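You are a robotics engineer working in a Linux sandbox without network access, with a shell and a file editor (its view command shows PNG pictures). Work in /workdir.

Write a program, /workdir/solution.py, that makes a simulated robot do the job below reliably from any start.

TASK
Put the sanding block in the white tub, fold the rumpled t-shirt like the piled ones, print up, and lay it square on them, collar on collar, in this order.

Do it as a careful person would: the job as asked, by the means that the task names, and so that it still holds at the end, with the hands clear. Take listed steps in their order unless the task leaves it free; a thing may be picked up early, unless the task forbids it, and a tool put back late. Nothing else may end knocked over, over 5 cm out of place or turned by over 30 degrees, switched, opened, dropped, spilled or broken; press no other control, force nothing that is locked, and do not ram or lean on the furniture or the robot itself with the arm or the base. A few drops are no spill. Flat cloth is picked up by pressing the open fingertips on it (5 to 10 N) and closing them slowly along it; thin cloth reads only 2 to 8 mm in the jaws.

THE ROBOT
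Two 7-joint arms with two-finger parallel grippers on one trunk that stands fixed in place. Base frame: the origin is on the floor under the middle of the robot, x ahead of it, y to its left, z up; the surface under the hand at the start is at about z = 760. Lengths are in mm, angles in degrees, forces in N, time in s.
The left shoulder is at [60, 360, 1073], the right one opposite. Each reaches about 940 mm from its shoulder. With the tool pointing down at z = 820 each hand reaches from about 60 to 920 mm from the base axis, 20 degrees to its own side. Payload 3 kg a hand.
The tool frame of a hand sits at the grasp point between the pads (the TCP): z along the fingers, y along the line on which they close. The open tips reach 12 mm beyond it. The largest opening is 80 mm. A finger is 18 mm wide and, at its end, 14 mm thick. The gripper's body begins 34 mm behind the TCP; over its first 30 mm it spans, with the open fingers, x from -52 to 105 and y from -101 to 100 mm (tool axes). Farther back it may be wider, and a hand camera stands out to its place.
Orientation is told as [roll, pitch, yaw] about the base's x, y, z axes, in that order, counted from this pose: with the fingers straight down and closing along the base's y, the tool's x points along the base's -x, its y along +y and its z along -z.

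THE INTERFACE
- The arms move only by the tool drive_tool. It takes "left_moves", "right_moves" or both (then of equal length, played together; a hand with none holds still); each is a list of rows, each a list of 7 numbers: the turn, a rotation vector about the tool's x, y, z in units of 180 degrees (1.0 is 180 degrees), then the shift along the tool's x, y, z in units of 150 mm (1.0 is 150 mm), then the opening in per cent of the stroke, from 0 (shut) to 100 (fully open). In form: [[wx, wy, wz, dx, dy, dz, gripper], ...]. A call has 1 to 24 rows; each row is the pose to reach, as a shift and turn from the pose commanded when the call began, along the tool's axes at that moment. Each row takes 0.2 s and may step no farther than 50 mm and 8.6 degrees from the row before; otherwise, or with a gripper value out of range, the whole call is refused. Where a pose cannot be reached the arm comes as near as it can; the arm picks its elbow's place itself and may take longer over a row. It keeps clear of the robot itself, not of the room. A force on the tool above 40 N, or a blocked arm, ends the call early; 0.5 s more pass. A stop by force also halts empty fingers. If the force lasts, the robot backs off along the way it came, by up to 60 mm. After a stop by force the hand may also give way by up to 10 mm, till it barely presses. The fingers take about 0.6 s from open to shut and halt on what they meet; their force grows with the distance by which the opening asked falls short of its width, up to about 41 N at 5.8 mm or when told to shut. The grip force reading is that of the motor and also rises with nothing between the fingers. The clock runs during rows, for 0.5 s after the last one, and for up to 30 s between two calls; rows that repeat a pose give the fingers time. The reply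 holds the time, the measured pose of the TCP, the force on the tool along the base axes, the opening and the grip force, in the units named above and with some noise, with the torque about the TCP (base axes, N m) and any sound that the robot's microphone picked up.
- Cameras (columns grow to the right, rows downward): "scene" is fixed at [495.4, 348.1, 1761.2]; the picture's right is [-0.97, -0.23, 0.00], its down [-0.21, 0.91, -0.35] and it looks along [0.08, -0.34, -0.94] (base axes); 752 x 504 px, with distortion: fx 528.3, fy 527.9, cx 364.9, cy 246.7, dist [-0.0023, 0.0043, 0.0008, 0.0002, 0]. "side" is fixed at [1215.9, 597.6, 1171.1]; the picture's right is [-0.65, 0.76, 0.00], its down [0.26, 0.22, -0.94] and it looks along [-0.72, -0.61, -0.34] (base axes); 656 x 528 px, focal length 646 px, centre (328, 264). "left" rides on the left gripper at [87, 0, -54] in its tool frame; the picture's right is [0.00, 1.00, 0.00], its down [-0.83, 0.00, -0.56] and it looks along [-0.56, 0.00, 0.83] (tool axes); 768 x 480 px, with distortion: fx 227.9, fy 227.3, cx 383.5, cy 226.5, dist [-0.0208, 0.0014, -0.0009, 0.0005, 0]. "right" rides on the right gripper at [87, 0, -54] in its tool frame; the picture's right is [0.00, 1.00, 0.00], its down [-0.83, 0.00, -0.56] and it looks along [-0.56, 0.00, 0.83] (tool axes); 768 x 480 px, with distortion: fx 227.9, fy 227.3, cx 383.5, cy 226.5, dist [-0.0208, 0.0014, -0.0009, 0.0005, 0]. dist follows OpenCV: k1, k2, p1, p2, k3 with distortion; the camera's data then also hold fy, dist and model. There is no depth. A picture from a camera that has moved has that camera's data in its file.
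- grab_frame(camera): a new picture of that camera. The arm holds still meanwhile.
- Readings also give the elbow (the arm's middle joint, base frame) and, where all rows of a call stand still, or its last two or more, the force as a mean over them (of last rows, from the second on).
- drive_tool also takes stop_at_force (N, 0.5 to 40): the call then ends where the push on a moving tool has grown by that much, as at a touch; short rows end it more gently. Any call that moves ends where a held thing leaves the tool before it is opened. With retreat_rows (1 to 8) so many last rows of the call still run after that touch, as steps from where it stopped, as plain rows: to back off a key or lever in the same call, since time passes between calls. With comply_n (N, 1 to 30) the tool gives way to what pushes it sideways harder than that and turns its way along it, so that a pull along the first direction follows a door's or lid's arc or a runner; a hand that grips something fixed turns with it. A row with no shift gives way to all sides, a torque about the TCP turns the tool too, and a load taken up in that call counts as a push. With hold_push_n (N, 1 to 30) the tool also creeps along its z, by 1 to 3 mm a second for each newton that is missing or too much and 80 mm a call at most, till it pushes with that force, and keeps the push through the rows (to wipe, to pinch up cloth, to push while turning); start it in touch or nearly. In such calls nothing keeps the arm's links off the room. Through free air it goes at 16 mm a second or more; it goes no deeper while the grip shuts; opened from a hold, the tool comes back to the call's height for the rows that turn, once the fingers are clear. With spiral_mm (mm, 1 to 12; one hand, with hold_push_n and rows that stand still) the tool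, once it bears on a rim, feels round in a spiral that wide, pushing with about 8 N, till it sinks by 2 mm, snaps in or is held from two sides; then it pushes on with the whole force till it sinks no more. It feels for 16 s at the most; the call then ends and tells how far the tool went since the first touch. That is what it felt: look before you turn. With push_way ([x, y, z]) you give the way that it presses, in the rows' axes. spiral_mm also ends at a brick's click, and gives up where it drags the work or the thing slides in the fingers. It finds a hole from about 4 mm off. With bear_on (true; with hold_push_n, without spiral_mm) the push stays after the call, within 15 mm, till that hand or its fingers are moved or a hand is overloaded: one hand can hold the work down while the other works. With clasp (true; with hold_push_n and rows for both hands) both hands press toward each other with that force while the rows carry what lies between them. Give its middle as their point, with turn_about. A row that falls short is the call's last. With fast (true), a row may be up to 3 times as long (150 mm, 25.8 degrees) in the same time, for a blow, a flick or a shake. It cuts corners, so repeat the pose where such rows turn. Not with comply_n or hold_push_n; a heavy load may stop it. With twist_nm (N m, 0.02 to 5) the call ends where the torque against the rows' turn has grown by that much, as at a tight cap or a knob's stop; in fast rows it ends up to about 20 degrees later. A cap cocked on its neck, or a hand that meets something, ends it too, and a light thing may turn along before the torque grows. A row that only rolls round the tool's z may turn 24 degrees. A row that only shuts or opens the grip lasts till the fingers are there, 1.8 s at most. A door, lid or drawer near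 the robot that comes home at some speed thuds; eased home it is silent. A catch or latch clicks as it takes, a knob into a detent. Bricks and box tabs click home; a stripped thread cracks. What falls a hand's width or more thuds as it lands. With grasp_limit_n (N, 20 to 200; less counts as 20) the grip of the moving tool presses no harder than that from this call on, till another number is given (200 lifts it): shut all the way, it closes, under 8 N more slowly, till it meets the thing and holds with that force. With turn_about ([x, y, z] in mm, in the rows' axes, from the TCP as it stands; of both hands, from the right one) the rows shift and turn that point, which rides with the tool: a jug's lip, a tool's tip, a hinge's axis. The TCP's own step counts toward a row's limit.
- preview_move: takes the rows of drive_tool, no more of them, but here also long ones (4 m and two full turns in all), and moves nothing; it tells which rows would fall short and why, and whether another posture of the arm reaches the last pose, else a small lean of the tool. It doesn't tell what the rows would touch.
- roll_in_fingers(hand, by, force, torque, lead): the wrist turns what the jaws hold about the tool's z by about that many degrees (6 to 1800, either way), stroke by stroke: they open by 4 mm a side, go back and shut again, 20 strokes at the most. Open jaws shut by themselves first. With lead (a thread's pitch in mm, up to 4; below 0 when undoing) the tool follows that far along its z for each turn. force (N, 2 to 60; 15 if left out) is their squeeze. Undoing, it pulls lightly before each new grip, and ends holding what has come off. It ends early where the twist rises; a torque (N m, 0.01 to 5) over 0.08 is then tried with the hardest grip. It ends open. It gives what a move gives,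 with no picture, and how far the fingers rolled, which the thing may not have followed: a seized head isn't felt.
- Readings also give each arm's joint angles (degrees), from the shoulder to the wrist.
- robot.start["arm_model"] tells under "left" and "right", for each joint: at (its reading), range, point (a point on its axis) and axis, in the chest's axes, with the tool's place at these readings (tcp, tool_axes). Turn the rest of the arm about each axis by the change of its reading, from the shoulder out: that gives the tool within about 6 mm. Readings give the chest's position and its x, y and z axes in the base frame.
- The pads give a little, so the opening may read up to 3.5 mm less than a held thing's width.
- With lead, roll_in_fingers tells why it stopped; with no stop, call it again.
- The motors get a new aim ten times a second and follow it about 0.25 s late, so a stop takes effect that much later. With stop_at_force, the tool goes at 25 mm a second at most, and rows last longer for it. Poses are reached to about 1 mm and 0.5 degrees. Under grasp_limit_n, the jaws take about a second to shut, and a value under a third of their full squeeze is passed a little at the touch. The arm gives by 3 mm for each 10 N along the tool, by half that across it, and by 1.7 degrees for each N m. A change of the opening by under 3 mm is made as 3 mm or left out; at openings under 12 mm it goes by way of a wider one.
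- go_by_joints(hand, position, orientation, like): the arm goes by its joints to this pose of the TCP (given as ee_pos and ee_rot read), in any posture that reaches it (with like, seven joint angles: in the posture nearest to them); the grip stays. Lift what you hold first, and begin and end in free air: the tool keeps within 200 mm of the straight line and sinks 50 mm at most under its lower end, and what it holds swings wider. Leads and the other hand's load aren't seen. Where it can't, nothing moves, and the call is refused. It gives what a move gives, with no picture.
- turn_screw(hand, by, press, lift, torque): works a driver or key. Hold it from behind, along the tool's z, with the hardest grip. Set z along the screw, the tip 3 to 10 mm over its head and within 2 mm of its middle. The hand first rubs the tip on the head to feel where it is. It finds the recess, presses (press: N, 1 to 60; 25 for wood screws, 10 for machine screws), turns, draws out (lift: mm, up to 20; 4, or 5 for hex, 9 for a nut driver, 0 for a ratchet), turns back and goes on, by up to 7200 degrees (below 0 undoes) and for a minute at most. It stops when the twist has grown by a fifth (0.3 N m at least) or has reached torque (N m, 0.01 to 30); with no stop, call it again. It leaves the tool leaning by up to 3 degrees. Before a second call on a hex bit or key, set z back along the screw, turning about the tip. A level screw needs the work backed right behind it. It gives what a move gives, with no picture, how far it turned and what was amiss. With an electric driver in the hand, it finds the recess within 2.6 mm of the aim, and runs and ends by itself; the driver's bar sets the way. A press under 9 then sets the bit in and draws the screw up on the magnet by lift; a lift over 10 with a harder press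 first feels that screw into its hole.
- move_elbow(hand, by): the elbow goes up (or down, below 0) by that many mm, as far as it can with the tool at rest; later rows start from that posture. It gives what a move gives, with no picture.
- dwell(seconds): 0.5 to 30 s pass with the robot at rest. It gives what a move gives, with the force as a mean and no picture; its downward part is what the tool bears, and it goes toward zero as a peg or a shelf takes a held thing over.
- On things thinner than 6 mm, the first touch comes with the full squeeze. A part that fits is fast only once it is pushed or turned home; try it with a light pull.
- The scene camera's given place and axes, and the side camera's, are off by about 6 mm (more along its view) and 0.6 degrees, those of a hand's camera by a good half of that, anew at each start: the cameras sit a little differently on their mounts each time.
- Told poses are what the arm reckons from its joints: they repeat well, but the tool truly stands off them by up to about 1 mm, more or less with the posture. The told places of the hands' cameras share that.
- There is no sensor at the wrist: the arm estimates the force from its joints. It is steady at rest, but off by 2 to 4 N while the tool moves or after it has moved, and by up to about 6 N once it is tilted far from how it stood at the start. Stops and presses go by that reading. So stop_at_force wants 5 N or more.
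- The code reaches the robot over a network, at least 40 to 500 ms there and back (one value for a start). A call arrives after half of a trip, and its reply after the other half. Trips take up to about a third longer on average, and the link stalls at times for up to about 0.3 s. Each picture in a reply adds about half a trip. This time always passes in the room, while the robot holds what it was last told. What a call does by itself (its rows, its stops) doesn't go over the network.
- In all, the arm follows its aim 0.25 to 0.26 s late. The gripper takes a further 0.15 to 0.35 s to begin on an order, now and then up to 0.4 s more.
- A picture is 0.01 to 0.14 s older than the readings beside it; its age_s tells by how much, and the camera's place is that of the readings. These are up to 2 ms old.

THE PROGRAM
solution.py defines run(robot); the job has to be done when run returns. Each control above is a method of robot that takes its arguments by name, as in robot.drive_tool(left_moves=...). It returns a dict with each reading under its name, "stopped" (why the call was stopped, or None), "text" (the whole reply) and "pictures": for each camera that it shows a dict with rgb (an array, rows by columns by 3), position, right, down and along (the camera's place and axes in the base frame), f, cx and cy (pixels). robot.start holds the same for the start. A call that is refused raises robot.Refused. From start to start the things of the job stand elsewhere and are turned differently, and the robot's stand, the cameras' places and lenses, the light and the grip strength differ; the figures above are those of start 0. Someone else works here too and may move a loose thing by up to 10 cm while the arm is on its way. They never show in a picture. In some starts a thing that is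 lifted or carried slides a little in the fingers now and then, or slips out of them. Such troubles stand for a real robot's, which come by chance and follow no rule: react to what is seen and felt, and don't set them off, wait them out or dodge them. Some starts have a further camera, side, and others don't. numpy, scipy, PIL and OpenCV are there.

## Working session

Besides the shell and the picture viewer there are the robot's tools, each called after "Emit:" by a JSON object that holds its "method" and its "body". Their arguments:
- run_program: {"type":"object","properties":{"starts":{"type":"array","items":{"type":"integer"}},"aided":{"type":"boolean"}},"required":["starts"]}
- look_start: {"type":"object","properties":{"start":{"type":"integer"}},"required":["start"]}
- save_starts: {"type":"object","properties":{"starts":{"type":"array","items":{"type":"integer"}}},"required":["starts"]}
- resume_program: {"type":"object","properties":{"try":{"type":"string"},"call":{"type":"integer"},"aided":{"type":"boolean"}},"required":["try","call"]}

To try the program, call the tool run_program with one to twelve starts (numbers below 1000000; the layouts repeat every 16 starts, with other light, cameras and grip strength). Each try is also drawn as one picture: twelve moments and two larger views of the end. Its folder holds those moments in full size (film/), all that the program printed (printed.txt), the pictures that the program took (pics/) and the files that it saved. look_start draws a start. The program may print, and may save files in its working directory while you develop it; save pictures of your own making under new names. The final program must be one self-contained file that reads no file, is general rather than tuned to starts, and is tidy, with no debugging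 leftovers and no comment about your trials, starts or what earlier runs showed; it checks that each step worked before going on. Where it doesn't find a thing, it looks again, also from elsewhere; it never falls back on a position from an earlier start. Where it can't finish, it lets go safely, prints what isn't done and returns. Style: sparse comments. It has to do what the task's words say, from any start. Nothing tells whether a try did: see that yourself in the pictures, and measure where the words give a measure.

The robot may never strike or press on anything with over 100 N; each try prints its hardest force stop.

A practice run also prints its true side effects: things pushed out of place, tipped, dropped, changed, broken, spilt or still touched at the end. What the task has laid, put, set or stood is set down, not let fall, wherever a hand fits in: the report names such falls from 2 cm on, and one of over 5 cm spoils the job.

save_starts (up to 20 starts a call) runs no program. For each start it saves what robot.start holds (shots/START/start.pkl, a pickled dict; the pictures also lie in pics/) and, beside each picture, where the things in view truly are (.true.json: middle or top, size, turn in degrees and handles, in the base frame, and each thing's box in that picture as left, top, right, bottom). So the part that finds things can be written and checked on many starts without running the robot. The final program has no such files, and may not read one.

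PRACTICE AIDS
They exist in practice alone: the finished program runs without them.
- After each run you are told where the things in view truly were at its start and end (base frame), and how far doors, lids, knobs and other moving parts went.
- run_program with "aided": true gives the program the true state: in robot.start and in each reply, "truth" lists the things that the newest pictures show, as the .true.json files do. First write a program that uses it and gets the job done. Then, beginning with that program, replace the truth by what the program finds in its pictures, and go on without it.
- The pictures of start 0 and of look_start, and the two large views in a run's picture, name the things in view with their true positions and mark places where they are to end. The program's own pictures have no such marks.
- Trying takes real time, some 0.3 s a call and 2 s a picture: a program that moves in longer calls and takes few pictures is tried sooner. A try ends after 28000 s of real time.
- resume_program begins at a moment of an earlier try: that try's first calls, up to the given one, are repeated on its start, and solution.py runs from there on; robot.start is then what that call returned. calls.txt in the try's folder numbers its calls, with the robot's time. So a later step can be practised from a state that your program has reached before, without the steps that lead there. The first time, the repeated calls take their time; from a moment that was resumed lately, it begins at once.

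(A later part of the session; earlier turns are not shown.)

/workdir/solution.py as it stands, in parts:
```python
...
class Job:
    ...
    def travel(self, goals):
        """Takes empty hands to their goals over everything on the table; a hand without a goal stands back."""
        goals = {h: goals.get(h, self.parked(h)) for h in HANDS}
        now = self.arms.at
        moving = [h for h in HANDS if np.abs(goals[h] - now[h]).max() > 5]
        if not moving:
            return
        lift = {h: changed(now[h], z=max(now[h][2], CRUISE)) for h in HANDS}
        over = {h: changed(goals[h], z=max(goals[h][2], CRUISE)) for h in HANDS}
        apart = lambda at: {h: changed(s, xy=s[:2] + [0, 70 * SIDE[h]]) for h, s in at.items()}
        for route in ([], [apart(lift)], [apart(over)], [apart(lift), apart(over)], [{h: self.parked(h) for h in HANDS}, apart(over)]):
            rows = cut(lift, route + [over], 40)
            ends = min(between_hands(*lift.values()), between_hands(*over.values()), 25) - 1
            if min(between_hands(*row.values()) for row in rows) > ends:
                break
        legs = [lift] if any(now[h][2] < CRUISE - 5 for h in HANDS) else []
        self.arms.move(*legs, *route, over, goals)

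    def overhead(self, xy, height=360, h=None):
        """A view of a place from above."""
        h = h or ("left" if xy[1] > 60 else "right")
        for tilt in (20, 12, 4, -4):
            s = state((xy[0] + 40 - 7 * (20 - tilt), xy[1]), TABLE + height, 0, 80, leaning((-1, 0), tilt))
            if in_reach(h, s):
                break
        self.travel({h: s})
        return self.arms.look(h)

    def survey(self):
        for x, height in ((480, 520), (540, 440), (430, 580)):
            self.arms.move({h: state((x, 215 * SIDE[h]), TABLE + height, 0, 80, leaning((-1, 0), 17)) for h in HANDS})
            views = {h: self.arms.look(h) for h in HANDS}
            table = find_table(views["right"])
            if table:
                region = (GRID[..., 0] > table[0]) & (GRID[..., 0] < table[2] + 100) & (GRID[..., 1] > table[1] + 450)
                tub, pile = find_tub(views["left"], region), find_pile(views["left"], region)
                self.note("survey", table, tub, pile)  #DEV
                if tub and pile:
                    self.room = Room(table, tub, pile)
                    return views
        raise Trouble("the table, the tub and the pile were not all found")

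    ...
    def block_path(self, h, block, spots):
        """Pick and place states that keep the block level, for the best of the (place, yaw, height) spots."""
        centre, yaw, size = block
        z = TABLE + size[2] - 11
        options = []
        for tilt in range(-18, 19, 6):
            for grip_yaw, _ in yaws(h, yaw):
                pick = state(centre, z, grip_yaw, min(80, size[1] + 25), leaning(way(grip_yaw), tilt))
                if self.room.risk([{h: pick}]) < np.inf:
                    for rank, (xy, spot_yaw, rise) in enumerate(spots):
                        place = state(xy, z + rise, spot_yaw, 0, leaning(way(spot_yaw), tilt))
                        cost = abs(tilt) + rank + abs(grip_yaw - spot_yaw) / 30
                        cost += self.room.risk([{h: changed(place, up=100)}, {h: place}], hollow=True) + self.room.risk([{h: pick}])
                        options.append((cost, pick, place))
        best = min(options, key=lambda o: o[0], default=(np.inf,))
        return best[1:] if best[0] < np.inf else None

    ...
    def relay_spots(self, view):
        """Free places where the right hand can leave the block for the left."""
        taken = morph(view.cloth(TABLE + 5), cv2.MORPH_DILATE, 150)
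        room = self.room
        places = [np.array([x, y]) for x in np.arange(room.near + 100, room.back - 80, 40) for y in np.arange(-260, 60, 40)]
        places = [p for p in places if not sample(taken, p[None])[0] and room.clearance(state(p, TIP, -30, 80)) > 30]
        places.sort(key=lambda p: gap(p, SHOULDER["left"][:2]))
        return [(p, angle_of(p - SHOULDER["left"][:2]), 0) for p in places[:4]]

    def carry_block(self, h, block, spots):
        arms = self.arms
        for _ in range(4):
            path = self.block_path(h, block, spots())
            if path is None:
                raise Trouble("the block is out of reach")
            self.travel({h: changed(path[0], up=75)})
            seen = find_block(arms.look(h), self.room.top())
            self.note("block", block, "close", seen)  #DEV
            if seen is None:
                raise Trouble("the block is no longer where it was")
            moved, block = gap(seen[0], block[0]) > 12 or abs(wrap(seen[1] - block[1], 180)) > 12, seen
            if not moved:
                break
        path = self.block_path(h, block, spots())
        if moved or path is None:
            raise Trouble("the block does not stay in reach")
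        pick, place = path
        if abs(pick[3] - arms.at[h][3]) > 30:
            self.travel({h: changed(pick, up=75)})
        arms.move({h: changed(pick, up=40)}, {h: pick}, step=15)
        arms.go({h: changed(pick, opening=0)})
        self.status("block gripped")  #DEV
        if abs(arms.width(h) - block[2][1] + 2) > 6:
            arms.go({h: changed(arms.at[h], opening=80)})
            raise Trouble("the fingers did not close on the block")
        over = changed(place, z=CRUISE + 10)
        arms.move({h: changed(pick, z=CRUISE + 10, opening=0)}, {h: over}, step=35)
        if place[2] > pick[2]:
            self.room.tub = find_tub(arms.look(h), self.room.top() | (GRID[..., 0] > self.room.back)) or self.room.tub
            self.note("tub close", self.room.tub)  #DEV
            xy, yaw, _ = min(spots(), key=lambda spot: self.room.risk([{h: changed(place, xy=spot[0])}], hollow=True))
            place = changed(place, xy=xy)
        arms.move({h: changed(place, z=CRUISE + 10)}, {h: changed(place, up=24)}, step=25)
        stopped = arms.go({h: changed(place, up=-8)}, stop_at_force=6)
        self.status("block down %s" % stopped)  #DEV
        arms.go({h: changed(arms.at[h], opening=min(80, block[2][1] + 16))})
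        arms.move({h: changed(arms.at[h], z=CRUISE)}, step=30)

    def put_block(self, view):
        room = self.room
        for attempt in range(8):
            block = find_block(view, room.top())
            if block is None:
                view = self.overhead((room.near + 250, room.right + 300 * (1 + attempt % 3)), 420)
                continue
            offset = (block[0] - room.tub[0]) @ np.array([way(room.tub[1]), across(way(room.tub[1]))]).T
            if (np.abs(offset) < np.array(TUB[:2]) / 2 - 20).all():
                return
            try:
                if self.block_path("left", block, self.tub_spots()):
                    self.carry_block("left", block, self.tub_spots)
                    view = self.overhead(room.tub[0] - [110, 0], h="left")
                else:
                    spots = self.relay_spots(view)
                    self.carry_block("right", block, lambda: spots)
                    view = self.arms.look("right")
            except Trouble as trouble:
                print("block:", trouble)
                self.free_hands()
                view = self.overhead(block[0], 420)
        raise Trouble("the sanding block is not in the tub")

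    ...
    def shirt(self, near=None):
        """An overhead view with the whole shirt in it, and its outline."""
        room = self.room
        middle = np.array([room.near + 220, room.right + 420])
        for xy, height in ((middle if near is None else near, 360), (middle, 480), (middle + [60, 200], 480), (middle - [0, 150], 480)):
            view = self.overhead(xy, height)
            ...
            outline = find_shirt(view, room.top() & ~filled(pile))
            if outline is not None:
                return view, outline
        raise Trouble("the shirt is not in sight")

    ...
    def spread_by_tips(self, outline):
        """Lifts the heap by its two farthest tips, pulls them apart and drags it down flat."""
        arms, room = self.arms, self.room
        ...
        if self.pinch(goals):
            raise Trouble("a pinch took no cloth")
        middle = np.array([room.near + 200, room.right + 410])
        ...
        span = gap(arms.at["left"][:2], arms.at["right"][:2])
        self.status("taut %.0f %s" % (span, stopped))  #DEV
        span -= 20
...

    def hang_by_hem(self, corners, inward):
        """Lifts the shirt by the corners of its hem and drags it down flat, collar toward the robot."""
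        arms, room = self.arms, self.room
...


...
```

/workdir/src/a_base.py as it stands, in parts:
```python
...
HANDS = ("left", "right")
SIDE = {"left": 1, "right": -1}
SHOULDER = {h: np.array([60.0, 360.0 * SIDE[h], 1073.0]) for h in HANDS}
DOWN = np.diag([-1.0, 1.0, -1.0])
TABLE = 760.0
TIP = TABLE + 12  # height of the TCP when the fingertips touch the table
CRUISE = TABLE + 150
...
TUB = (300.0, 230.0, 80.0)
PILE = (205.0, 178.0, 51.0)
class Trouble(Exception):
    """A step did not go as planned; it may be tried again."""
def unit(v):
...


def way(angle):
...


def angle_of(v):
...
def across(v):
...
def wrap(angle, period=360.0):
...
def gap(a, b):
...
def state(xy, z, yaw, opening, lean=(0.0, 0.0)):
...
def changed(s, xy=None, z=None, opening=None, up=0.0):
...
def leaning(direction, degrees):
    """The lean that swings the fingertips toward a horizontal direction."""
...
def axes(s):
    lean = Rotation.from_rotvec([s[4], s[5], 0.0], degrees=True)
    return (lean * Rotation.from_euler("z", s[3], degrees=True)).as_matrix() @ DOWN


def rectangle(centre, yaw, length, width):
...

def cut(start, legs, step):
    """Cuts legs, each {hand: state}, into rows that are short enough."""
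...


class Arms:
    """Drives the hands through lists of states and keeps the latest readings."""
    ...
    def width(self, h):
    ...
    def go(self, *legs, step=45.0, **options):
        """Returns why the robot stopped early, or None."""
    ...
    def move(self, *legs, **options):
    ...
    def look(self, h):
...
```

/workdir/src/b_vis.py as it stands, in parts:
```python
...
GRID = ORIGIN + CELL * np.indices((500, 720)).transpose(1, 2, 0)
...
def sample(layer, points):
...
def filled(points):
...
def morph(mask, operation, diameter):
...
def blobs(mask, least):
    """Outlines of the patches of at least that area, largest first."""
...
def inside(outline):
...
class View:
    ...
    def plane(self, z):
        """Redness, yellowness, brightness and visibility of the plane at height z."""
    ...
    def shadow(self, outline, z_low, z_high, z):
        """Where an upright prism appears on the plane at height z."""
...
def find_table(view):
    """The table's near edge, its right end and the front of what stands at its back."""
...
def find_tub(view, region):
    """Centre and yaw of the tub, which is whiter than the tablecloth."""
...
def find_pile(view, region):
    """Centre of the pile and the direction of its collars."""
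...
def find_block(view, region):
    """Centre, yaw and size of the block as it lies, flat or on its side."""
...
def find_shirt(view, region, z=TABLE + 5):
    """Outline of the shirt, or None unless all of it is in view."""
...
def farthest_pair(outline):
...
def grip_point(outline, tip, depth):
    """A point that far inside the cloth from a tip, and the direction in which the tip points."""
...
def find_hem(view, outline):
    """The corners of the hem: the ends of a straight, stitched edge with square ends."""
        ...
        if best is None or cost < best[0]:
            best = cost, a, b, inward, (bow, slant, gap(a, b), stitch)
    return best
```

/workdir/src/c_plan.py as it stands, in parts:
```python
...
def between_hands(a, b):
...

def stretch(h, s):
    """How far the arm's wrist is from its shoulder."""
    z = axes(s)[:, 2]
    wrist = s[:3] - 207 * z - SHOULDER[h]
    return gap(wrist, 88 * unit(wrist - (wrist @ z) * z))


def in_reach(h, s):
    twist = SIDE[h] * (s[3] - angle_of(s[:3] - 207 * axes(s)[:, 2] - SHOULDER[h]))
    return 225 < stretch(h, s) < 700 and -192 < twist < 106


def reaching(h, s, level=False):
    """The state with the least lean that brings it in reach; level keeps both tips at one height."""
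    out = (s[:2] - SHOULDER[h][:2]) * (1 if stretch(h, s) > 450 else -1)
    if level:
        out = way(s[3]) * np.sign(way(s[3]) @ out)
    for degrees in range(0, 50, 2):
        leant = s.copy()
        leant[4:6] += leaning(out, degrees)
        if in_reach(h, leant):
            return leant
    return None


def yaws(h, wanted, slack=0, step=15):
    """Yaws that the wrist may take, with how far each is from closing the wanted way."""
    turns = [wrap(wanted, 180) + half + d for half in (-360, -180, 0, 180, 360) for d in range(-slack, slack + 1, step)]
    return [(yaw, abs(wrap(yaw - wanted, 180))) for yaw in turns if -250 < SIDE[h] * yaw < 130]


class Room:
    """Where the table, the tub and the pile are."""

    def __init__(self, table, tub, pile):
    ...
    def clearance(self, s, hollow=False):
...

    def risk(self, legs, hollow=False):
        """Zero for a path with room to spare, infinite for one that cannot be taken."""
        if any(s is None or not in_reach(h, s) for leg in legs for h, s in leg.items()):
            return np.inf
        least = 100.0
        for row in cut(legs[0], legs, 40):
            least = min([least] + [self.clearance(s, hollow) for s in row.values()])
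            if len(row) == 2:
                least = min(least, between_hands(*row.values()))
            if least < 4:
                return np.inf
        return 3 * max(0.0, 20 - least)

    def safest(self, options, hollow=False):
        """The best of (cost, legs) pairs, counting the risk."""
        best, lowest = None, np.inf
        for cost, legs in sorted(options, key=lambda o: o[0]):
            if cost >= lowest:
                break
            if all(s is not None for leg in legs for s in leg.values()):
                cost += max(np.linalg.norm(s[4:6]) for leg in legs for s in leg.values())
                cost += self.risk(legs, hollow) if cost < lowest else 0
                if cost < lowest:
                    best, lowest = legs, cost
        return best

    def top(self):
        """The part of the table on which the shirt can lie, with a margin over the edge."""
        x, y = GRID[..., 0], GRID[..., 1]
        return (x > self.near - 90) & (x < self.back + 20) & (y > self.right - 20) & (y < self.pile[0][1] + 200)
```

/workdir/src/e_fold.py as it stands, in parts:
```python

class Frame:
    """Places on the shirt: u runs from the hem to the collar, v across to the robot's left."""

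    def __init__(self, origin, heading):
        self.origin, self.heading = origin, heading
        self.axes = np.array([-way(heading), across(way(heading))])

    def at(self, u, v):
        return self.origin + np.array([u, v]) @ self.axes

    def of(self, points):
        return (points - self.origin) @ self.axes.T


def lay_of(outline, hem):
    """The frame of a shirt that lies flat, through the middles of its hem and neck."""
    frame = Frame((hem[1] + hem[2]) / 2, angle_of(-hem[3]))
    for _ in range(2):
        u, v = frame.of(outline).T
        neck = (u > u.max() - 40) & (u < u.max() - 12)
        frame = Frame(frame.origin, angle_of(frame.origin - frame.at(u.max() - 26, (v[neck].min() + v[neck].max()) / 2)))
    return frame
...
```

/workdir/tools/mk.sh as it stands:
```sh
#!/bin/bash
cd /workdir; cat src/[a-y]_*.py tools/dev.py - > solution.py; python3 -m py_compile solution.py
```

```bash
cd /workdir; rm src/e_fold.py; python3 - <<'E'
p='src/a_base.py'; s=open(p).read()
s=s.replace('''def cut(start, legs, step):''','''class Frame:
    """Places on a shirt: u runs from the origin against the heading, v across it to the left."""

    def __init__(self, origin, heading):
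        self.origin, self.heading = origin, heading
        self.u, self.v = -way(heading), across(way(heading))

    def at(self, u, v):
        return self.origin + u * self.u + v * self.v

    def of(self, points):
        return (points - self.origin) @ self.u, (points - self.origin) @ self.v


def arch(a, b, rise, n=10):
    """States that lead from a to b over an arch."""
    return [changed(a + (b - a) * (1 - np.cos(t)) / 2, up=rise * np.sin(t), opening=0)
            for t in np.linspace(0, np.pi, n + 1)[1:]]


def cut(start, legs, step):''')
s=s.replace('''    lean = Rotation.from_rotvec([s[4], s[5], 0.0], degrees=True)
    return (lean * Rotation.from_euler("z", s[3], degrees=True)).as_matrix() @ DOWN
''','''    lean, yaw = (cv2.Rodrigues(np.radians(turn))[0] for turn in ([s[4], s[5], 0.0], [0.0, 0.0, s[3]]))
    return lean @ yaw @ DOWN
''')
open(p,'w').write(s)

p='src/b_vis.py'; s=open(p).read()
s=s.replace('''            best = cost, a, b, inward, (bow, slant, gap(a, b), stitch)
    return best
''','''            best = cost, a, b
    if best: print("hemcost %.1f" % best[0], end=" ")  #DEV
    return best[1:] if best and best[0] < 3.0 else None


def hem_frame(hem):
    return Frame((hem[0] + hem[1]) / 2, angle_of(hem[1] - hem[0]) - 90)


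def find_neck(outline, frame):
    """The point midway between the tips of the collar."""
    u, v = frame.of(outline)
    middle = np.median(v[u > u.max() - 30])
    tips = []
    for side in (1, -1):
        half = (side * (v - middle) > 12) & (side * (v - middle) < 85)
        if not half.any():
            return frame.at(u.max(), middle)
        tips.append(outline[half & (u > u[half].max() - 2.5)].mean(0))
    return np.mean(tips, 0)


def edge_of(outline, frame, side, first, last):
    """How far out the cloth reaches on one side, at steps of 20 along the frame."""
    u, v = frame.of(outline)
    return np.array([(side * v[np.abs(u - at) < 10]).max(initial=-1000) for at in np.arange(first, last + 1, 20)])


def lies_flat(outline, hem):
    """The frame through the middles of hem and neck, if the shirt lies spread out."""
    frame = hem_frame(hem)
    neck = find_neck(outline, frame)
    square, frame = frame.heading, Frame(frame.origin, angle_of(frame.origin - neck))
    body = np.array([edge_of(outline, frame, side, 30, 210) for side in (1, -1)])
    shoulders = np.array([edge_of(outline, frame, side, 290, 350) for side in (1, -1)])
    print("flat? len %.0f skew %.0f body %.0f..%.0f sh %.0f" % (gap(neck, frame.origin), wrap(square - frame.heading), body.min(), body.max(), shoulders.min()), end=" ")  #DEV
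    if 408 < gap(neck, frame.origin) < 455 and abs(wrap(square - frame.heading)) < 5:
        if 136 < body.min() and body.max() < 176 and shoulders.min() > 135:
            return frame
    return None
''')
open(p,'w').write(s)

p='src/c_plan.py'; s=open(p).read()
old=s[s.index('def stretch'):s.index('def yaws')]
s=s.replace(old,'''def stretch(h, s):
    """How far the arm's wrist is from its shoulder."""
    z = axes(s)[:, 2]
    wrist = s[:3] - 207 * z - SHOULDER[h]
    return gap(wrist, 88 * unit(wrist - (wrist @ z) * z))


def twist(h, s):
    """How far the hand is turned outward from the line of its arm."""
    return SIDE[h] * (s[3] - angle_of(s[:3] - 207 * axes(s)[:, 2] - SHOULDER[h]))


def reaching(h, s, level=False):
    """The nearest state in reach, or None; with level the yaw stays and both tips stay at one height."""
    out = unit(s[:2] - SHOULDER[h][:2]) * (1 if stretch(h, s) > 450 else -1)
    if level:
        out = way(s[3]) * np.sign(way(s[3]) @ out)
    for degrees in range(0, 50, 2):
        leant = s.copy()
        leant[4:6] += leaning(out, degrees)
        if 222 < stretch(h, leant) < 704:
            excess = twist(h, leant) - np.clip(twist(h, leant), -192, 104)
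            leant[3] -= SIDE[h] * excess
            return None if level and excess else leant
    return None


def eased(start, legs, step):
    """The legs as short steps, each brought into reach; None if that cannot be done."""
    rows = [{h: reaching(h, s) for h, s in row.items()} for row in cut(start, legs, step)]
    return None if any(s is None for row in rows for s in row.values()) else rows


''')
old=s[s.index('    def risk'):s.index('    def top')]
s=s.replace(old,'''    def risk(self, legs, hollow=False):
        """Zero for a path with room to spare, infinite for one that cannot be taken."""
        rows = eased(legs[0], legs, 45)
        if rows is None:
            return np.inf
        least = 100.0
        for row in rows:
            least = min(least, between_hands(*row.values()) if len(row) == 2 else self.clearance(*row.values(), hollow))
            if least < 4:
                return np.inf
        return 3 * max(0.0, 20 - least)

    def pinches(self, h, wish, onward):
        """Safe (cost, path) pairs for one hand, each starting with a pinch."""
        xy, closing, slack, opening, dip = wish
        options = []
        for yaw, off in yaws(h, closing - 90, slack):
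            for extra in (0, 12, -12):
                s = reaching(h, state(xy, TIP, yaw, opening, leaning(way(yaw), extra) + dip), level=True)
                if s is not None:
                    options.append((off / 3 + abs(yaw) / 30 + np.linalg.norm(s[4:6]), s))
        found = []
        for cost, s in sorted(options, key=lambda o: o[0]):
            path = [s] + onward(h, s)
            cost += self.risk([{h: s}])
            cost += self.risk([{h: t} for t in path]) if cost < np.inf else 0
            if cost < np.inf:
                found.append((cost, path))
            if len(found) == 10:
                break
        return found

    def plan(self, wishes, onward):
        """Legs for both hands. A wish is (place, closing direction, its slack, opening, lean)."""
        pairs = itertools.product(*(self.pinches(h, wishes[h], onward) for h in HANDS))
        best, lowest = None, np.inf
        for left, right in sorted(pairs, key=lambda p: p[0][0] + p[1][0]):
            if left[0] + right[0] >= lowest:
                break
            legs = [dict(zip(HANDS, states)) for states in zip(left[1], right[1])]
            cost = left[0] + right[0] + self.risk(legs[:1]) / 2
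            cost += self.risk(legs) / 2 if cost < lowest else 0
            if cost < lowest:
                best, lowest = legs, cost
        if best is None:
            raise Trouble("the hands cannot get there together")
        return best

''')
open(p,'w').write(s)
E
cat > src/d_job.py <<'E'


LEVEL = np.zeros(2)


class Job:
    def __init__(self, robot):
        self.arms = Arms(robot)
        self.room = None

    def note(self, *words):  #DEV
        a = self.arms  #DEV
        show = lambda w: np.round(w).astype(int).tolist() if isinstance(w, (float, np.ndarray)) else [show(x) for x in w] if isinstance(w, (tuple, list)) else w  #DEV
        print("[%.0f]" % a.last["time"], *[show(w) for w in words], flush=True)  #DEV

    def status(self, tag):  #DEV
        a = self.arms  #DEV
        self.note(tag, *["%s%s w%.1f" % (h[0], str(np.round(a.at[h][:6]).astype(int).tolist()).replace(" ", ""), a.width(h)) for h in HANDS if a.at[h][6] < 79])  #DEV

    # Moving about

    def follow(self, *legs, step=45.0):
        rows = eased(self.arms.at, legs, step)
        if rows is None:
            raise Trouble("a path leads out of reach")
        self.arms.move(*rows)

    def travel(self, goals):
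        """Takes empty hands to their goals over everything on the table; a hand without a goal stands back."""
        parked = {h: state((300, 380 * SIDE[h]), TABLE + 320, 0, 80) for h in HANDS}
        goals, now = {**parked, **goals}, self.arms.at
        if all(np.abs(goals[h] - now[h]).max() < 5 for h in HANDS):
            return
        lift = {h: changed(now[h], z=max(now[h][2], CRUISE)) for h in HANDS}
        over = {h: changed(goals[h], z=max(goals[h][2], CRUISE)) for h in HANDS}
        wide = [{h: changed(s, xy=s[:2] + [0, 70 * SIDE[h]]) for h, s in at.items()} for at in (lift, over)]
        ends = min(between_hands(*lift.values()), between_hands(*over.values()), 25) - 1
        for route in ([], wide[:1], wide[1:], wide, [wide[0], parked, wide[1]]):
            rows = eased(lift, route + [over], 40)
            if rows and min(between_hands(*row.values()) for row in rows) > ends:
                break
        self.follow(*[lift] * any(now[h][2] < CRUISE - 5 for h in HANDS), *route, over, goals)

    def overhead(self, xy, height=360, h=None):
        """A view of a place from above."""
        h = h or ("left" if xy[1] > 60 else "right")
        for tilt in (20, 12, 4, -4):
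            s = state((xy[0] + 40 - 7 * (20 - tilt), xy[1]), TABLE + height, 0, 80, leaning((-1, 0), tilt))
            if stretch(h, s) < 700:
                break
        self.travel({h: s})
        return self.arms.look(h)

    def survey(self):
        table = tub = pile = None
        for x, y, height, tilt in ((480, 215, 520, 17), (600, 260, 400, 10), (430, 180, 580, 17), (520, 300, 330, 0)):
            self.follow({h: state((x, y * SIDE[h]), TABLE + height, 0, 80, leaning((-1, 0), tilt)) for h in HANDS})
            views = {h: self.arms.look(h) for h in HANDS}
            table = table or find_table(views["right"])
            if table:
                region = (GRID[..., 0] > table[0]) & (GRID[..., 0] < table[2] + 100) & (GRID[..., 1] > table[1] + 450)
                for view in views.values():
                    tub, pile = tub or find_tub(view, region), pile or find_pile(view, region)
                self.note("survey", table, tub, pile)  #DEV
                if tub and pile:
                    self.room = Room(table, tub, pile)
                    return views["right"]
        raise Trouble("the table, the tub and the pile were not all found")

    def holds(self, h):
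        return self.arms.at[h][6] == 0 and self.arms.width(h) > 0.6

    def let_go(self, brush=LEVEL, opening=22):
        """Opens the shut hands and lifts them, first brushing the pinched edge flat."""
        at = {h: changed(s, opening=opening) for h, s in self.arms.at.items() if s[6] < opening}
        if at:
            self.arms.go(at)
            self.follow({h: changed(s, xy=s[:2] + brush, up=5) for h, s in at.items()},
                        {h: changed(s, xy=s[:2] + 1.5 * brush, up=50) for h, s in at.items()}, step=16)

    def free_hands(self):
        """Sets down what the hands still hold after a mishap."""
        self.let_go()

    # The sanding block

    def block_path(self, h, block, spots):
        """Pick and place states that keep the block level, for the best of the (place, yaw, height) spots."""
        centre, yaw, size = block
        z = TABLE + size[2] - 11

        def cost(s):
            near = reaching(h, s, level=True)
            return np.inf if near is None or gap(near, s) > 0 else self.room.risk([{h: changed(s, up=100)}, {h: s}], hollow=True)

        options = []
        for tilt, (grip_yaw, _) in itertools.product(range(-18, 19, 6), yaws(h, yaw)):
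            pick = state(centre, z, grip_yaw, min(80, size[1] + 25), leaning(way(grip_yaw), tilt))
            base = cost(pick) + abs(tilt)
            for rank, (xy, spot_yaw, rise) in enumerate(spots if base < np.inf else []):
                place = state(xy, z + rise, spot_yaw, 0, leaning(way(spot_yaw), tilt))
                options.append((base + cost(place) + rank + abs(grip_yaw - spot_yaw) / 30, pick, place))
        best = min(options, key=lambda o: o[0], default=(np.inf,))
        return best[1:] if best[0] < np.inf else None

    def tub_spots(self):
        centre, yaw = self.room.tub
        yaw = wrap(yaw + 90, 180)
        return [(centre + way(yaw) * d, yaw, 4) for d in (24, 16, 8)]

    def relay_spots(self, view):
        """Free places where the right hand can leave the block for the left."""
        taken = morph(view.cloth(TABLE + 5), cv2.MORPH_DILATE, 150)
        room = self.room
        places = [np.array([x, y]) for x in np.arange(room.near + 100, room.back - 80, 40) for y in np.arange(-260, 60, 40)]
        places = [p for p in places if not sample(taken, p[None])[0] and room.clearance(state(p, TIP, -30, 80)) > 30]
        places.sort(key=lambda p: gap(p, SHOULDER["left"][:2]))
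        return [(p, angle_of(p - SHOULDER["left"][:2]), 0) for p in places[:4]]

    def grip_block(self, h, block, spots):
        """Picks the block up; returns the state in which to set it down."""
        arms = self.arms
        for _ in range(4):
            path = self.block_path(h, block, spots)
            if path is None:
                raise Trouble("the block is out of reach")
            self.travel({h: changed(path[0], up=75)})
            seen = find_block(arms.look(h), self.room.top())
            self.note("block", block[:2], "close", seen and seen[:2])  #DEV
            if seen is None:
                raise Trouble("the block is no longer where it was")
            moved, block = gap(seen[0], block[0]) > 12 or abs(wrap(seen[1] - block[1], 180)) > 12, seen
            if not moved:
                break
        path = self.block_path(h, block, spots)
        if moved or path is None:
            raise Trouble("the block does not stay in reach")
        pick, place = path
        if abs(pick[3] - arms.at[h][3]) > 30:
            self.travel({h: changed(pick, up=75)})
        arms.move({h: changed(pick, up=40)}, {h: pick}, step=15)
        arms.go({h: changed(pick, opening=0)})
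        self.status("block gripped")  #DEV
        if abs(arms.width(h) - block[2][1] + 2) > 6:
            arms.go({h: changed(arms.at[h], opening=80)})
            raise Trouble("the fingers did not close on the block")
        self.follow({h: changed(pick, z=CRUISE + 10, opening=0)}, step=30)
        return place

    def over_tub(self, h, place):
        """Checks from above where the tub is; returns the state that sets the held block into it."""
        room = self.room
        for back, height in ((50, 250), (110, 330)):
            self.follow({h: changed(place, xy=room.tub[0] - [back, 0], z=TABLE + height)}, step=35)
            tub = find_tub(self.arms.look(h), np.linalg.norm(GRID - room.tub[0], axis=2) < 330)
            self.note("tub close", tub)  #DEV
            if tub:
                room.tub = tub
                break
        tilt = -place[4:6] @ across(way(place[3]))
        options = [reaching(h, state(xy, place[2], yaw, 0, leaning(way(yaw), tilt))) for xy, yaw, _ in self.tub_spots()]
        return max((s for s in options if s is not None), key=lambda s: room.clearance(s, hollow=True), default=place)

    def set_block(self, h, place):
        """Lowers the held block till it touches, and lets go only if that is at the right height."""
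        arms = self.arms
        self.follow({h: changed(place, z=CRUISE + 10)}, {h: changed(place, up=30)}, step=25)
        stopped = arms.go({h: changed(place, up=-8)}, stop_at_force=6)
        self.status("block down %s" % (stopped or "")[:30])  #DEV
        if arms.at[h][2] > place[2] + 14:
            raise Trouble("the block met something on the way down")
        arms.go({h: changed(arms.at[h], opening=min(80, arms.width(h) + 18))})
        self.follow({h: changed(arms.at[h], z=CRUISE)}, step=30)

    def put_block(self, view):
        room = self.room
        for attempt in range(8):
            block = find_block(view, room.top() | filled(rectangle(*room.tub, *TUB[:2])))
            if block is None:
                view = self.overhead((room.near + 250, room.right + 300 * (1 + attempt % 3)), 420)
                continue
            offset = (block[0] - room.tub[0]) @ np.array([way(room.tub[1]), across(way(room.tub[1]))]).T
            if (np.abs(offset) < np.array(TUB[:2]) / 2 - 20).all():
                return
            try:
                if self.block_path("left", block, self.tub_spots()):
                    place = self.grip_block("left", block, self.tub_spots())
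                    self.set_block("left", self.over_tub("left", place))
                    view = self.overhead(room.tub[0] - [110, 0], h="left")
                else:
                    self.set_block("right", self.grip_block("right", block, self.relay_spots(view)))
                    view = self.arms.look("right")
            except Trouble as trouble:
                print("block:", trouble)
                self.free_hands()
                view = self.overhead(block[0], 420)
        raise Trouble("the sanding block is not in the tub")

    # Laying the shirt out

    def shirt(self, near=None):
        """An overhead view with the whole shirt in it, and its outline."""
        room = self.room
        middle = np.array([room.near + 220, room.right + 420])
        for xy, height in ((middle if near is None else near, 360), (middle, 480), (middle + [60, 200], 480), (middle - [0, 150], 480)):
            view = self.overhead(xy, height)
            pile = view.shadow(rectangle(*room.pile, PILE[0] + 36, PILE[1] + 30), TABLE + 9, TABLE + PILE[2], TABLE + 5)
            outline = find_shirt(view, room.top() & ~filled(pile))
            if outline is not None:
                return view, outline
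        raise Trouble("the shirt is not in sight")

    def pinch(self, goals, outline=None):
        """Pinches the cloth at the goals, after a close look that it still lies as the outline says."""
        arms = self.arms
        self.travel({h: changed(s, up=70) for h, s in goals.items()})
        for h, s in goals.items():
            view = arms.look(h)
            cloth, seen = view.cloth(TABLE + 8), view.plane(TABLE + 8)[3]
            radius = np.linalg.norm(GRID - s[:2], axis=2)
            wrong = ~cloth[seen & (radius < 8)] if outline is None else (cloth != inside(outline))[seen & (radius < 45)]
            print("%s off %.2f" % (h[0], wrong.mean()), end=" ")  #DEV
            if wrong.size and wrong.mean() > (0.7 if outline is None else 0.27):
                raise Trouble("the shirt has moved")
        arms.move({h: changed(s, up=8) for h, s in goals.items()}, step=25)
        still = {h: arms.at[h] for h in goals}
        arms.go(still, still, still, {h: changed(s, opening=0) for h, s in still.items()}, hold_push_n=7)
        self.status("pinched")  #DEV
        if not all(self.holds(h) for h in goals):
            raise Trouble("a pinch took no cloth")

    def spread_by_tips(self, outline):
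        """Lifts the heap by its two farthest tips, pulls them apart and drags it down flat."""
        arms, room = self.arms, self.room
        tips = dict(zip(HANDS, sorted(farthest_pair(outline), key=lambda p: -p[1])))
        grips = {h: grip_point(outline, tips[h], 17) for h in HANDS}

        def held(h, x, z, span):
            return state((room.near + x, room.right + 410 + SIDE[h] * span / 2), TABLE + z, 0, 0)

        span = max(gap(*tips.values()), 290)
        legs = room.plan({h: (xy, angle_of(out), 90, 42, LEVEL) for h, (xy, out) in grips.items()},
                         lambda h, s: [changed(s, up=120, opening=0), held(h, 200, 440, span)])
        self.pinch(legs[0])
        self.follow(*legs[1:], step=35)
        stopped = arms.go({h: held(h, 200, 440, 560) for h in HANDS}, stop_at_force=7)
        span = gap(arms.at["left"][:2], arms.at["right"][:2]) - 20
        self.status("taut %.0f %s" % (span + 20, (stopped or "")[30:60]))  #DEV
        if not all(self.holds(h) for h in HANDS):
            raise Trouble("the shirt slipped from a hand")
        path = ((200, 440), (400, 340), (420, 300), (390, 250), (120, 30))
        self.follow(*[{h: held(h, x, z, span) for h in HANDS} for x, z in path], step=35)
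        self.let_go()

    def hang_by_hem(self, outline, hem):
        """Lifts the shirt by the corners of its hem and drags it down flat, collar toward the robot."""
        room, frame = self.room, hem_frame(hem)
        points = {h: frame.at(15, SIDE[h] * (gap(*hem) / 2 - 12)) for h in HANDS}
        span = np.clip(gap(*points.values()), 262, 282)
        y = min(room.tub[0][1] - TUB[0] / 2 - 255, room.pile[0][1] - 385)
        x = np.clip(780, room.near + 395, room.near + 420)

        def onward(h, s):
            turn = s[3] - wrap(frame.heading)
            path = ((280, 480), (370, 470), (370, 430), (335, 370), (80, 70), (0, 20))
            return [changed(s, up=40, opening=0), changed(s, xy=s[:2] + 60 * frame.u, up=190, opening=0)] + [
                state((x - back, y + SIDE[h] * span / 2), TABLE + z, turn, 0) for back, z in path]

        legs = room.plan({h: (points[h], frame.heading + 90, 90, 30, LEVEL) for h in HANDS}, onward)
        self.pinch(legs[0], outline)
        self.follow(*legs[1:], step=30)
        self.let_go()

    def lay_out(self, near=None):
        """Spreads the shirt out face down; returns its frame and outline."""
        for _ in range(8):
            view, outline = self.shirt(near)
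            near = None
            hem = find_hem(view, outline)
            frame = hem and lies_flat(outline, hem)
            self.note("lay_out", hem, frame and frame.heading)  #DEV
            try:
                if frame:
                    return frame, outline
                if hem:
                    self.hang_by_hem(outline, hem)
                else:
                    self.spread_by_tips(outline)
            except Trouble as trouble:
                print("spreading:", trouble)
                self.free_hands()
        raise Trouble("the shirt could not be spread out")

    # Folding

    def fold(self, wishes, ends, rise, brush, outline):
        """Pinches the cloth and takes it over an arch to the ends, each (place, height)."""
        def onward(h, s):
            xy, z = ends[h]
            return arch(s, state(xy, TABLE + z, s[3], 0), rise * gap(xy, s[:2]))

        legs = self.room.plan(wishes, onward)
        self.pinch(legs[0], outline)
        self.follow(*legs[1:], step=24)
        self.status("folded")  #DEV
        self.let_go(brush)

    def fold_side(self, frame, outline, side):
        """Folds one side onto the back: its own hand takes the hem, the other one the sleeve."""
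        u, v = frame.of(outline)
        corner = np.array([25, edge_of(outline, frame, side, 25, 25)[0] - 10])
        score = side * v + 0.55 * u
        sleeve = np.array([u, side * v])[:, score > score.max() - 3].mean(1) - [8, 11]
        own, other = HANDS[::side]
        wishes = {own: (frame.at(corner[0], side * corner[1]), frame.heading + 90, 30, 26, LEVEL),
                  other: (frame.at(sleeve[0], side * sleeve[1]), frame.heading + 90, 90, 28, LEVEL)}
        ends = {own: (frame.at(corner[0], side * (2 * 102 - corner[1])), 22),
                other: (frame.at(sleeve[0], side * (2 * 114 - sleeve[1])), 32)}
        self.fold(wishes, ends, 0.42, -20 * side * frame.v, outline)

    def fold_hem(self, frame, outline):
        """Folds the lower half of the strip onto the upper one."""
        u, v = frame.of(outline)
        wishes, ends = {}, {}
        for h in HANDS:
            out = SIDE[h] * (edge_of(outline, frame, SIDE[h], 20, 20)[0] - 20)
            edge = u[np.abs(v - out) < 8].min()
            wishes[h] = (frame.at(edge + 12, out), frame.heading, 45, 36, leaning(frame.u, 4))
            ends[h] = (frame.at(u.max() - 38 - edge, out), 55)
        self.fold(wishes, ends, 0.42, 8 * frame.u, outline)

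    def pat(self, spots, floor, heading, opening):
        """Presses the cloth flat with the fingertips."""
        paths = []
        for h, turn in itertools.product(HANDS, (0, 90, -90)):
            states = [reaching(h, state(xy, floor + 12, heading + turn, opening), level=True) for xy in spots]
            if all(s is not None for s in states):
                paths.append((max(np.linalg.norm(s[4:6]) for s in states) + abs(turn) / 10, h, states))
        if paths:
            _, h, states = min(paths, key=lambda p: p[0])
            self.travel({h: changed(states[0], up=70)})
            stopped = self.arms.go(*[{h: changed(s, up=up)} for s in states for up in (36, 36, 0, 0, 36)], step=48)
            self.status("patted %s" % stopped)  #DEV
            self.follow({h: changed(self.arms.at[h], up=40)})

    def fold_shirt(self, frame, outline):
        for side in (-1, 1):
            self.fold_side(frame, outline, side)
            _, outline = self.shirt()
            self.note("edge", edge_of(outline, frame, side, 20, 400), frame.of(find_neck(outline, frame)))  #DEV
        self.pat([frame.at(u, 0) for u in (360, 325, 290, 255)], TABLE + 8, frame.heading, 72)
        self.fold_hem(frame, outline)

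    # Stacking

    def stack(self, frame):
        """Lifts the folded shirt by its closed end and drags it down onto the pile."""
        room, arms = self.room, self.arms
        view = self.overhead(room.pile[0], 340, "left")
        room.pile = find_pile(view, np.linalg.norm(GRID - room.pile[0], axis=2) < 260) or room.pile
        self.note("pile", room.pile)  #DEV
        view, _ = self.shirt(frame.at(260, 0))
        outline = find_shirt(view, room.top() & (GRID[..., 1] < room.pile[0][1] - 130), TABLE + 25)
        u, v = frame.of(outline)
        middle = (v[u < u.min() + 90].min() + v[u < u.min() + 90].max()) / 2
        end = np.median(u[(np.abs(v - middle) < 40) & (u < u.min() + 40)])
        self.note("packet", end, u.max(), v.min(), v.max(), middle)  #DEV
        pile = Frame(room.pile[0] - way(room.pile[1]) * PILE[0] / 2, room.pile[1])
        top = TABLE + PILE[2]
        options = []
        for h, lean in itertools.product(HANDS, (30, 20, 10, 0)):
            grip = reaching(h, state(frame.at(end + 18, middle), TIP + 4, frame.heading - 90 * SIDE[h], 48), level=True)
            if grip is not None:
                path = [changed(grip, xy=frame.at(end + d, middle), z=TABLE + z, opening=0) for d, z in ((28, 80), (68, 170), (98, 250), (98, 330))]
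                path += [state(pile.at(-d, 0), top + z, pile.heading - 90 * SIDE[h], 0, leaning(-pile.u, lean * k))
                         for d, z, k in ((245, 280, 0.5), (245, 200, 0.5), (155, 175, 0.5), (68, 108, 0.7), (20, 30, 1))]
                rows = eased({h: grip}, [{h: s} for s in path], 30)
                if rows:
                    skew = max(abs(row[h][4:6] @ way(pile.heading)) for row in rows)
                    options.append((skew + 3 * gap(rows[-1][h], path[-1]) - lean / 3, h, grip, rows))
        if not options:
            raise Trouble("the pile is out of reach")
        _, h, grip, rows = min(options, key=lambda o: o[0])
        self.pinch({h: grip})
        arms.move(*rows)
        self.status("laid")  #DEV
        last = changed(arms.at[h], opening=36)
        arms.go({h: last})
        self.follow({h: changed(last, xy=last[:2] + 22 * pile.u, up=14)}, {h: changed(last, xy=last[:2] + 30 * pile.u, up=70)}, step=15)
        self.overhead(room.pile[0], 340, "left")  #DEV
        self.pat([pile.at(-d, v * (-1) ** k) for k, d in enumerate((18, 58, 98, 138)) for v in (44, -44)], top + 10, pile.heading, 30)
        self.overhead(room.pile[0], 340, "left")
E
cat > tools/dev.py <<'E'


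def dev_job(robot, n):
    LAY={0:((901,-226),(816,253,-90),(519,337,-92)),1:((851,-176),(741,289,-89),(466,380,-90)),2:((751,-176),(663,292,-92),(369,390,-89)),
    5:((751,-276),(650,198,-88),(369,226,-87)),9:((851,-276),(758,199,-89),(473,224,-88)),13:((951,-176),(845,305,-90),(567,382,-87)),15:((751,-176),(646,295,-87),(364,362,-91))}
    d,t,p=LAY[n%16]
    job=Job(robot)
    job.room=Room((d[0]-548,d[1]-342,d[0]),(np.array(t[:2],float),t[2]),(np.array(p[:2],float)-[11,3],p[2]+90))
    for h in HANDS:
        if job.arms.width(h)<12: job.arms.at[h][6]=0
    return job

def side(robot):
    try: robot.grab_frame(camera="side")
    except Exception: pass

def tshirt(job):
    for t in job.arms.last.get("truth",[]):
        if t["name"]=="yellow t-shirt": print("TRUE", str({k:np.round(v).astype(int).tolist() for k,v in t.items() if k in("corners","top_z","neck")}).replace(" ",""))
E
cat > tools/run_full.py <<'E'


def run(robot):
    job = Job(robot)
    view = job.survey()
    job.put_block(view)
    room = job.room
    found = blobs(view.cloth(TABLE + 20) & room.top() & (GRID[..., 1] < room.pile[0][1] - 110), 10000)
    frame, outline = job.lay_out(found[0].mean(0) if found else None)
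    job.fold_shirt(frame, outline)
    job.stack(frame)
    side(robot); tshirt(job)
E
tools/mk.sh < tools/run_full.py; wc -l solution.py
```

```text
1067 solution.py
```

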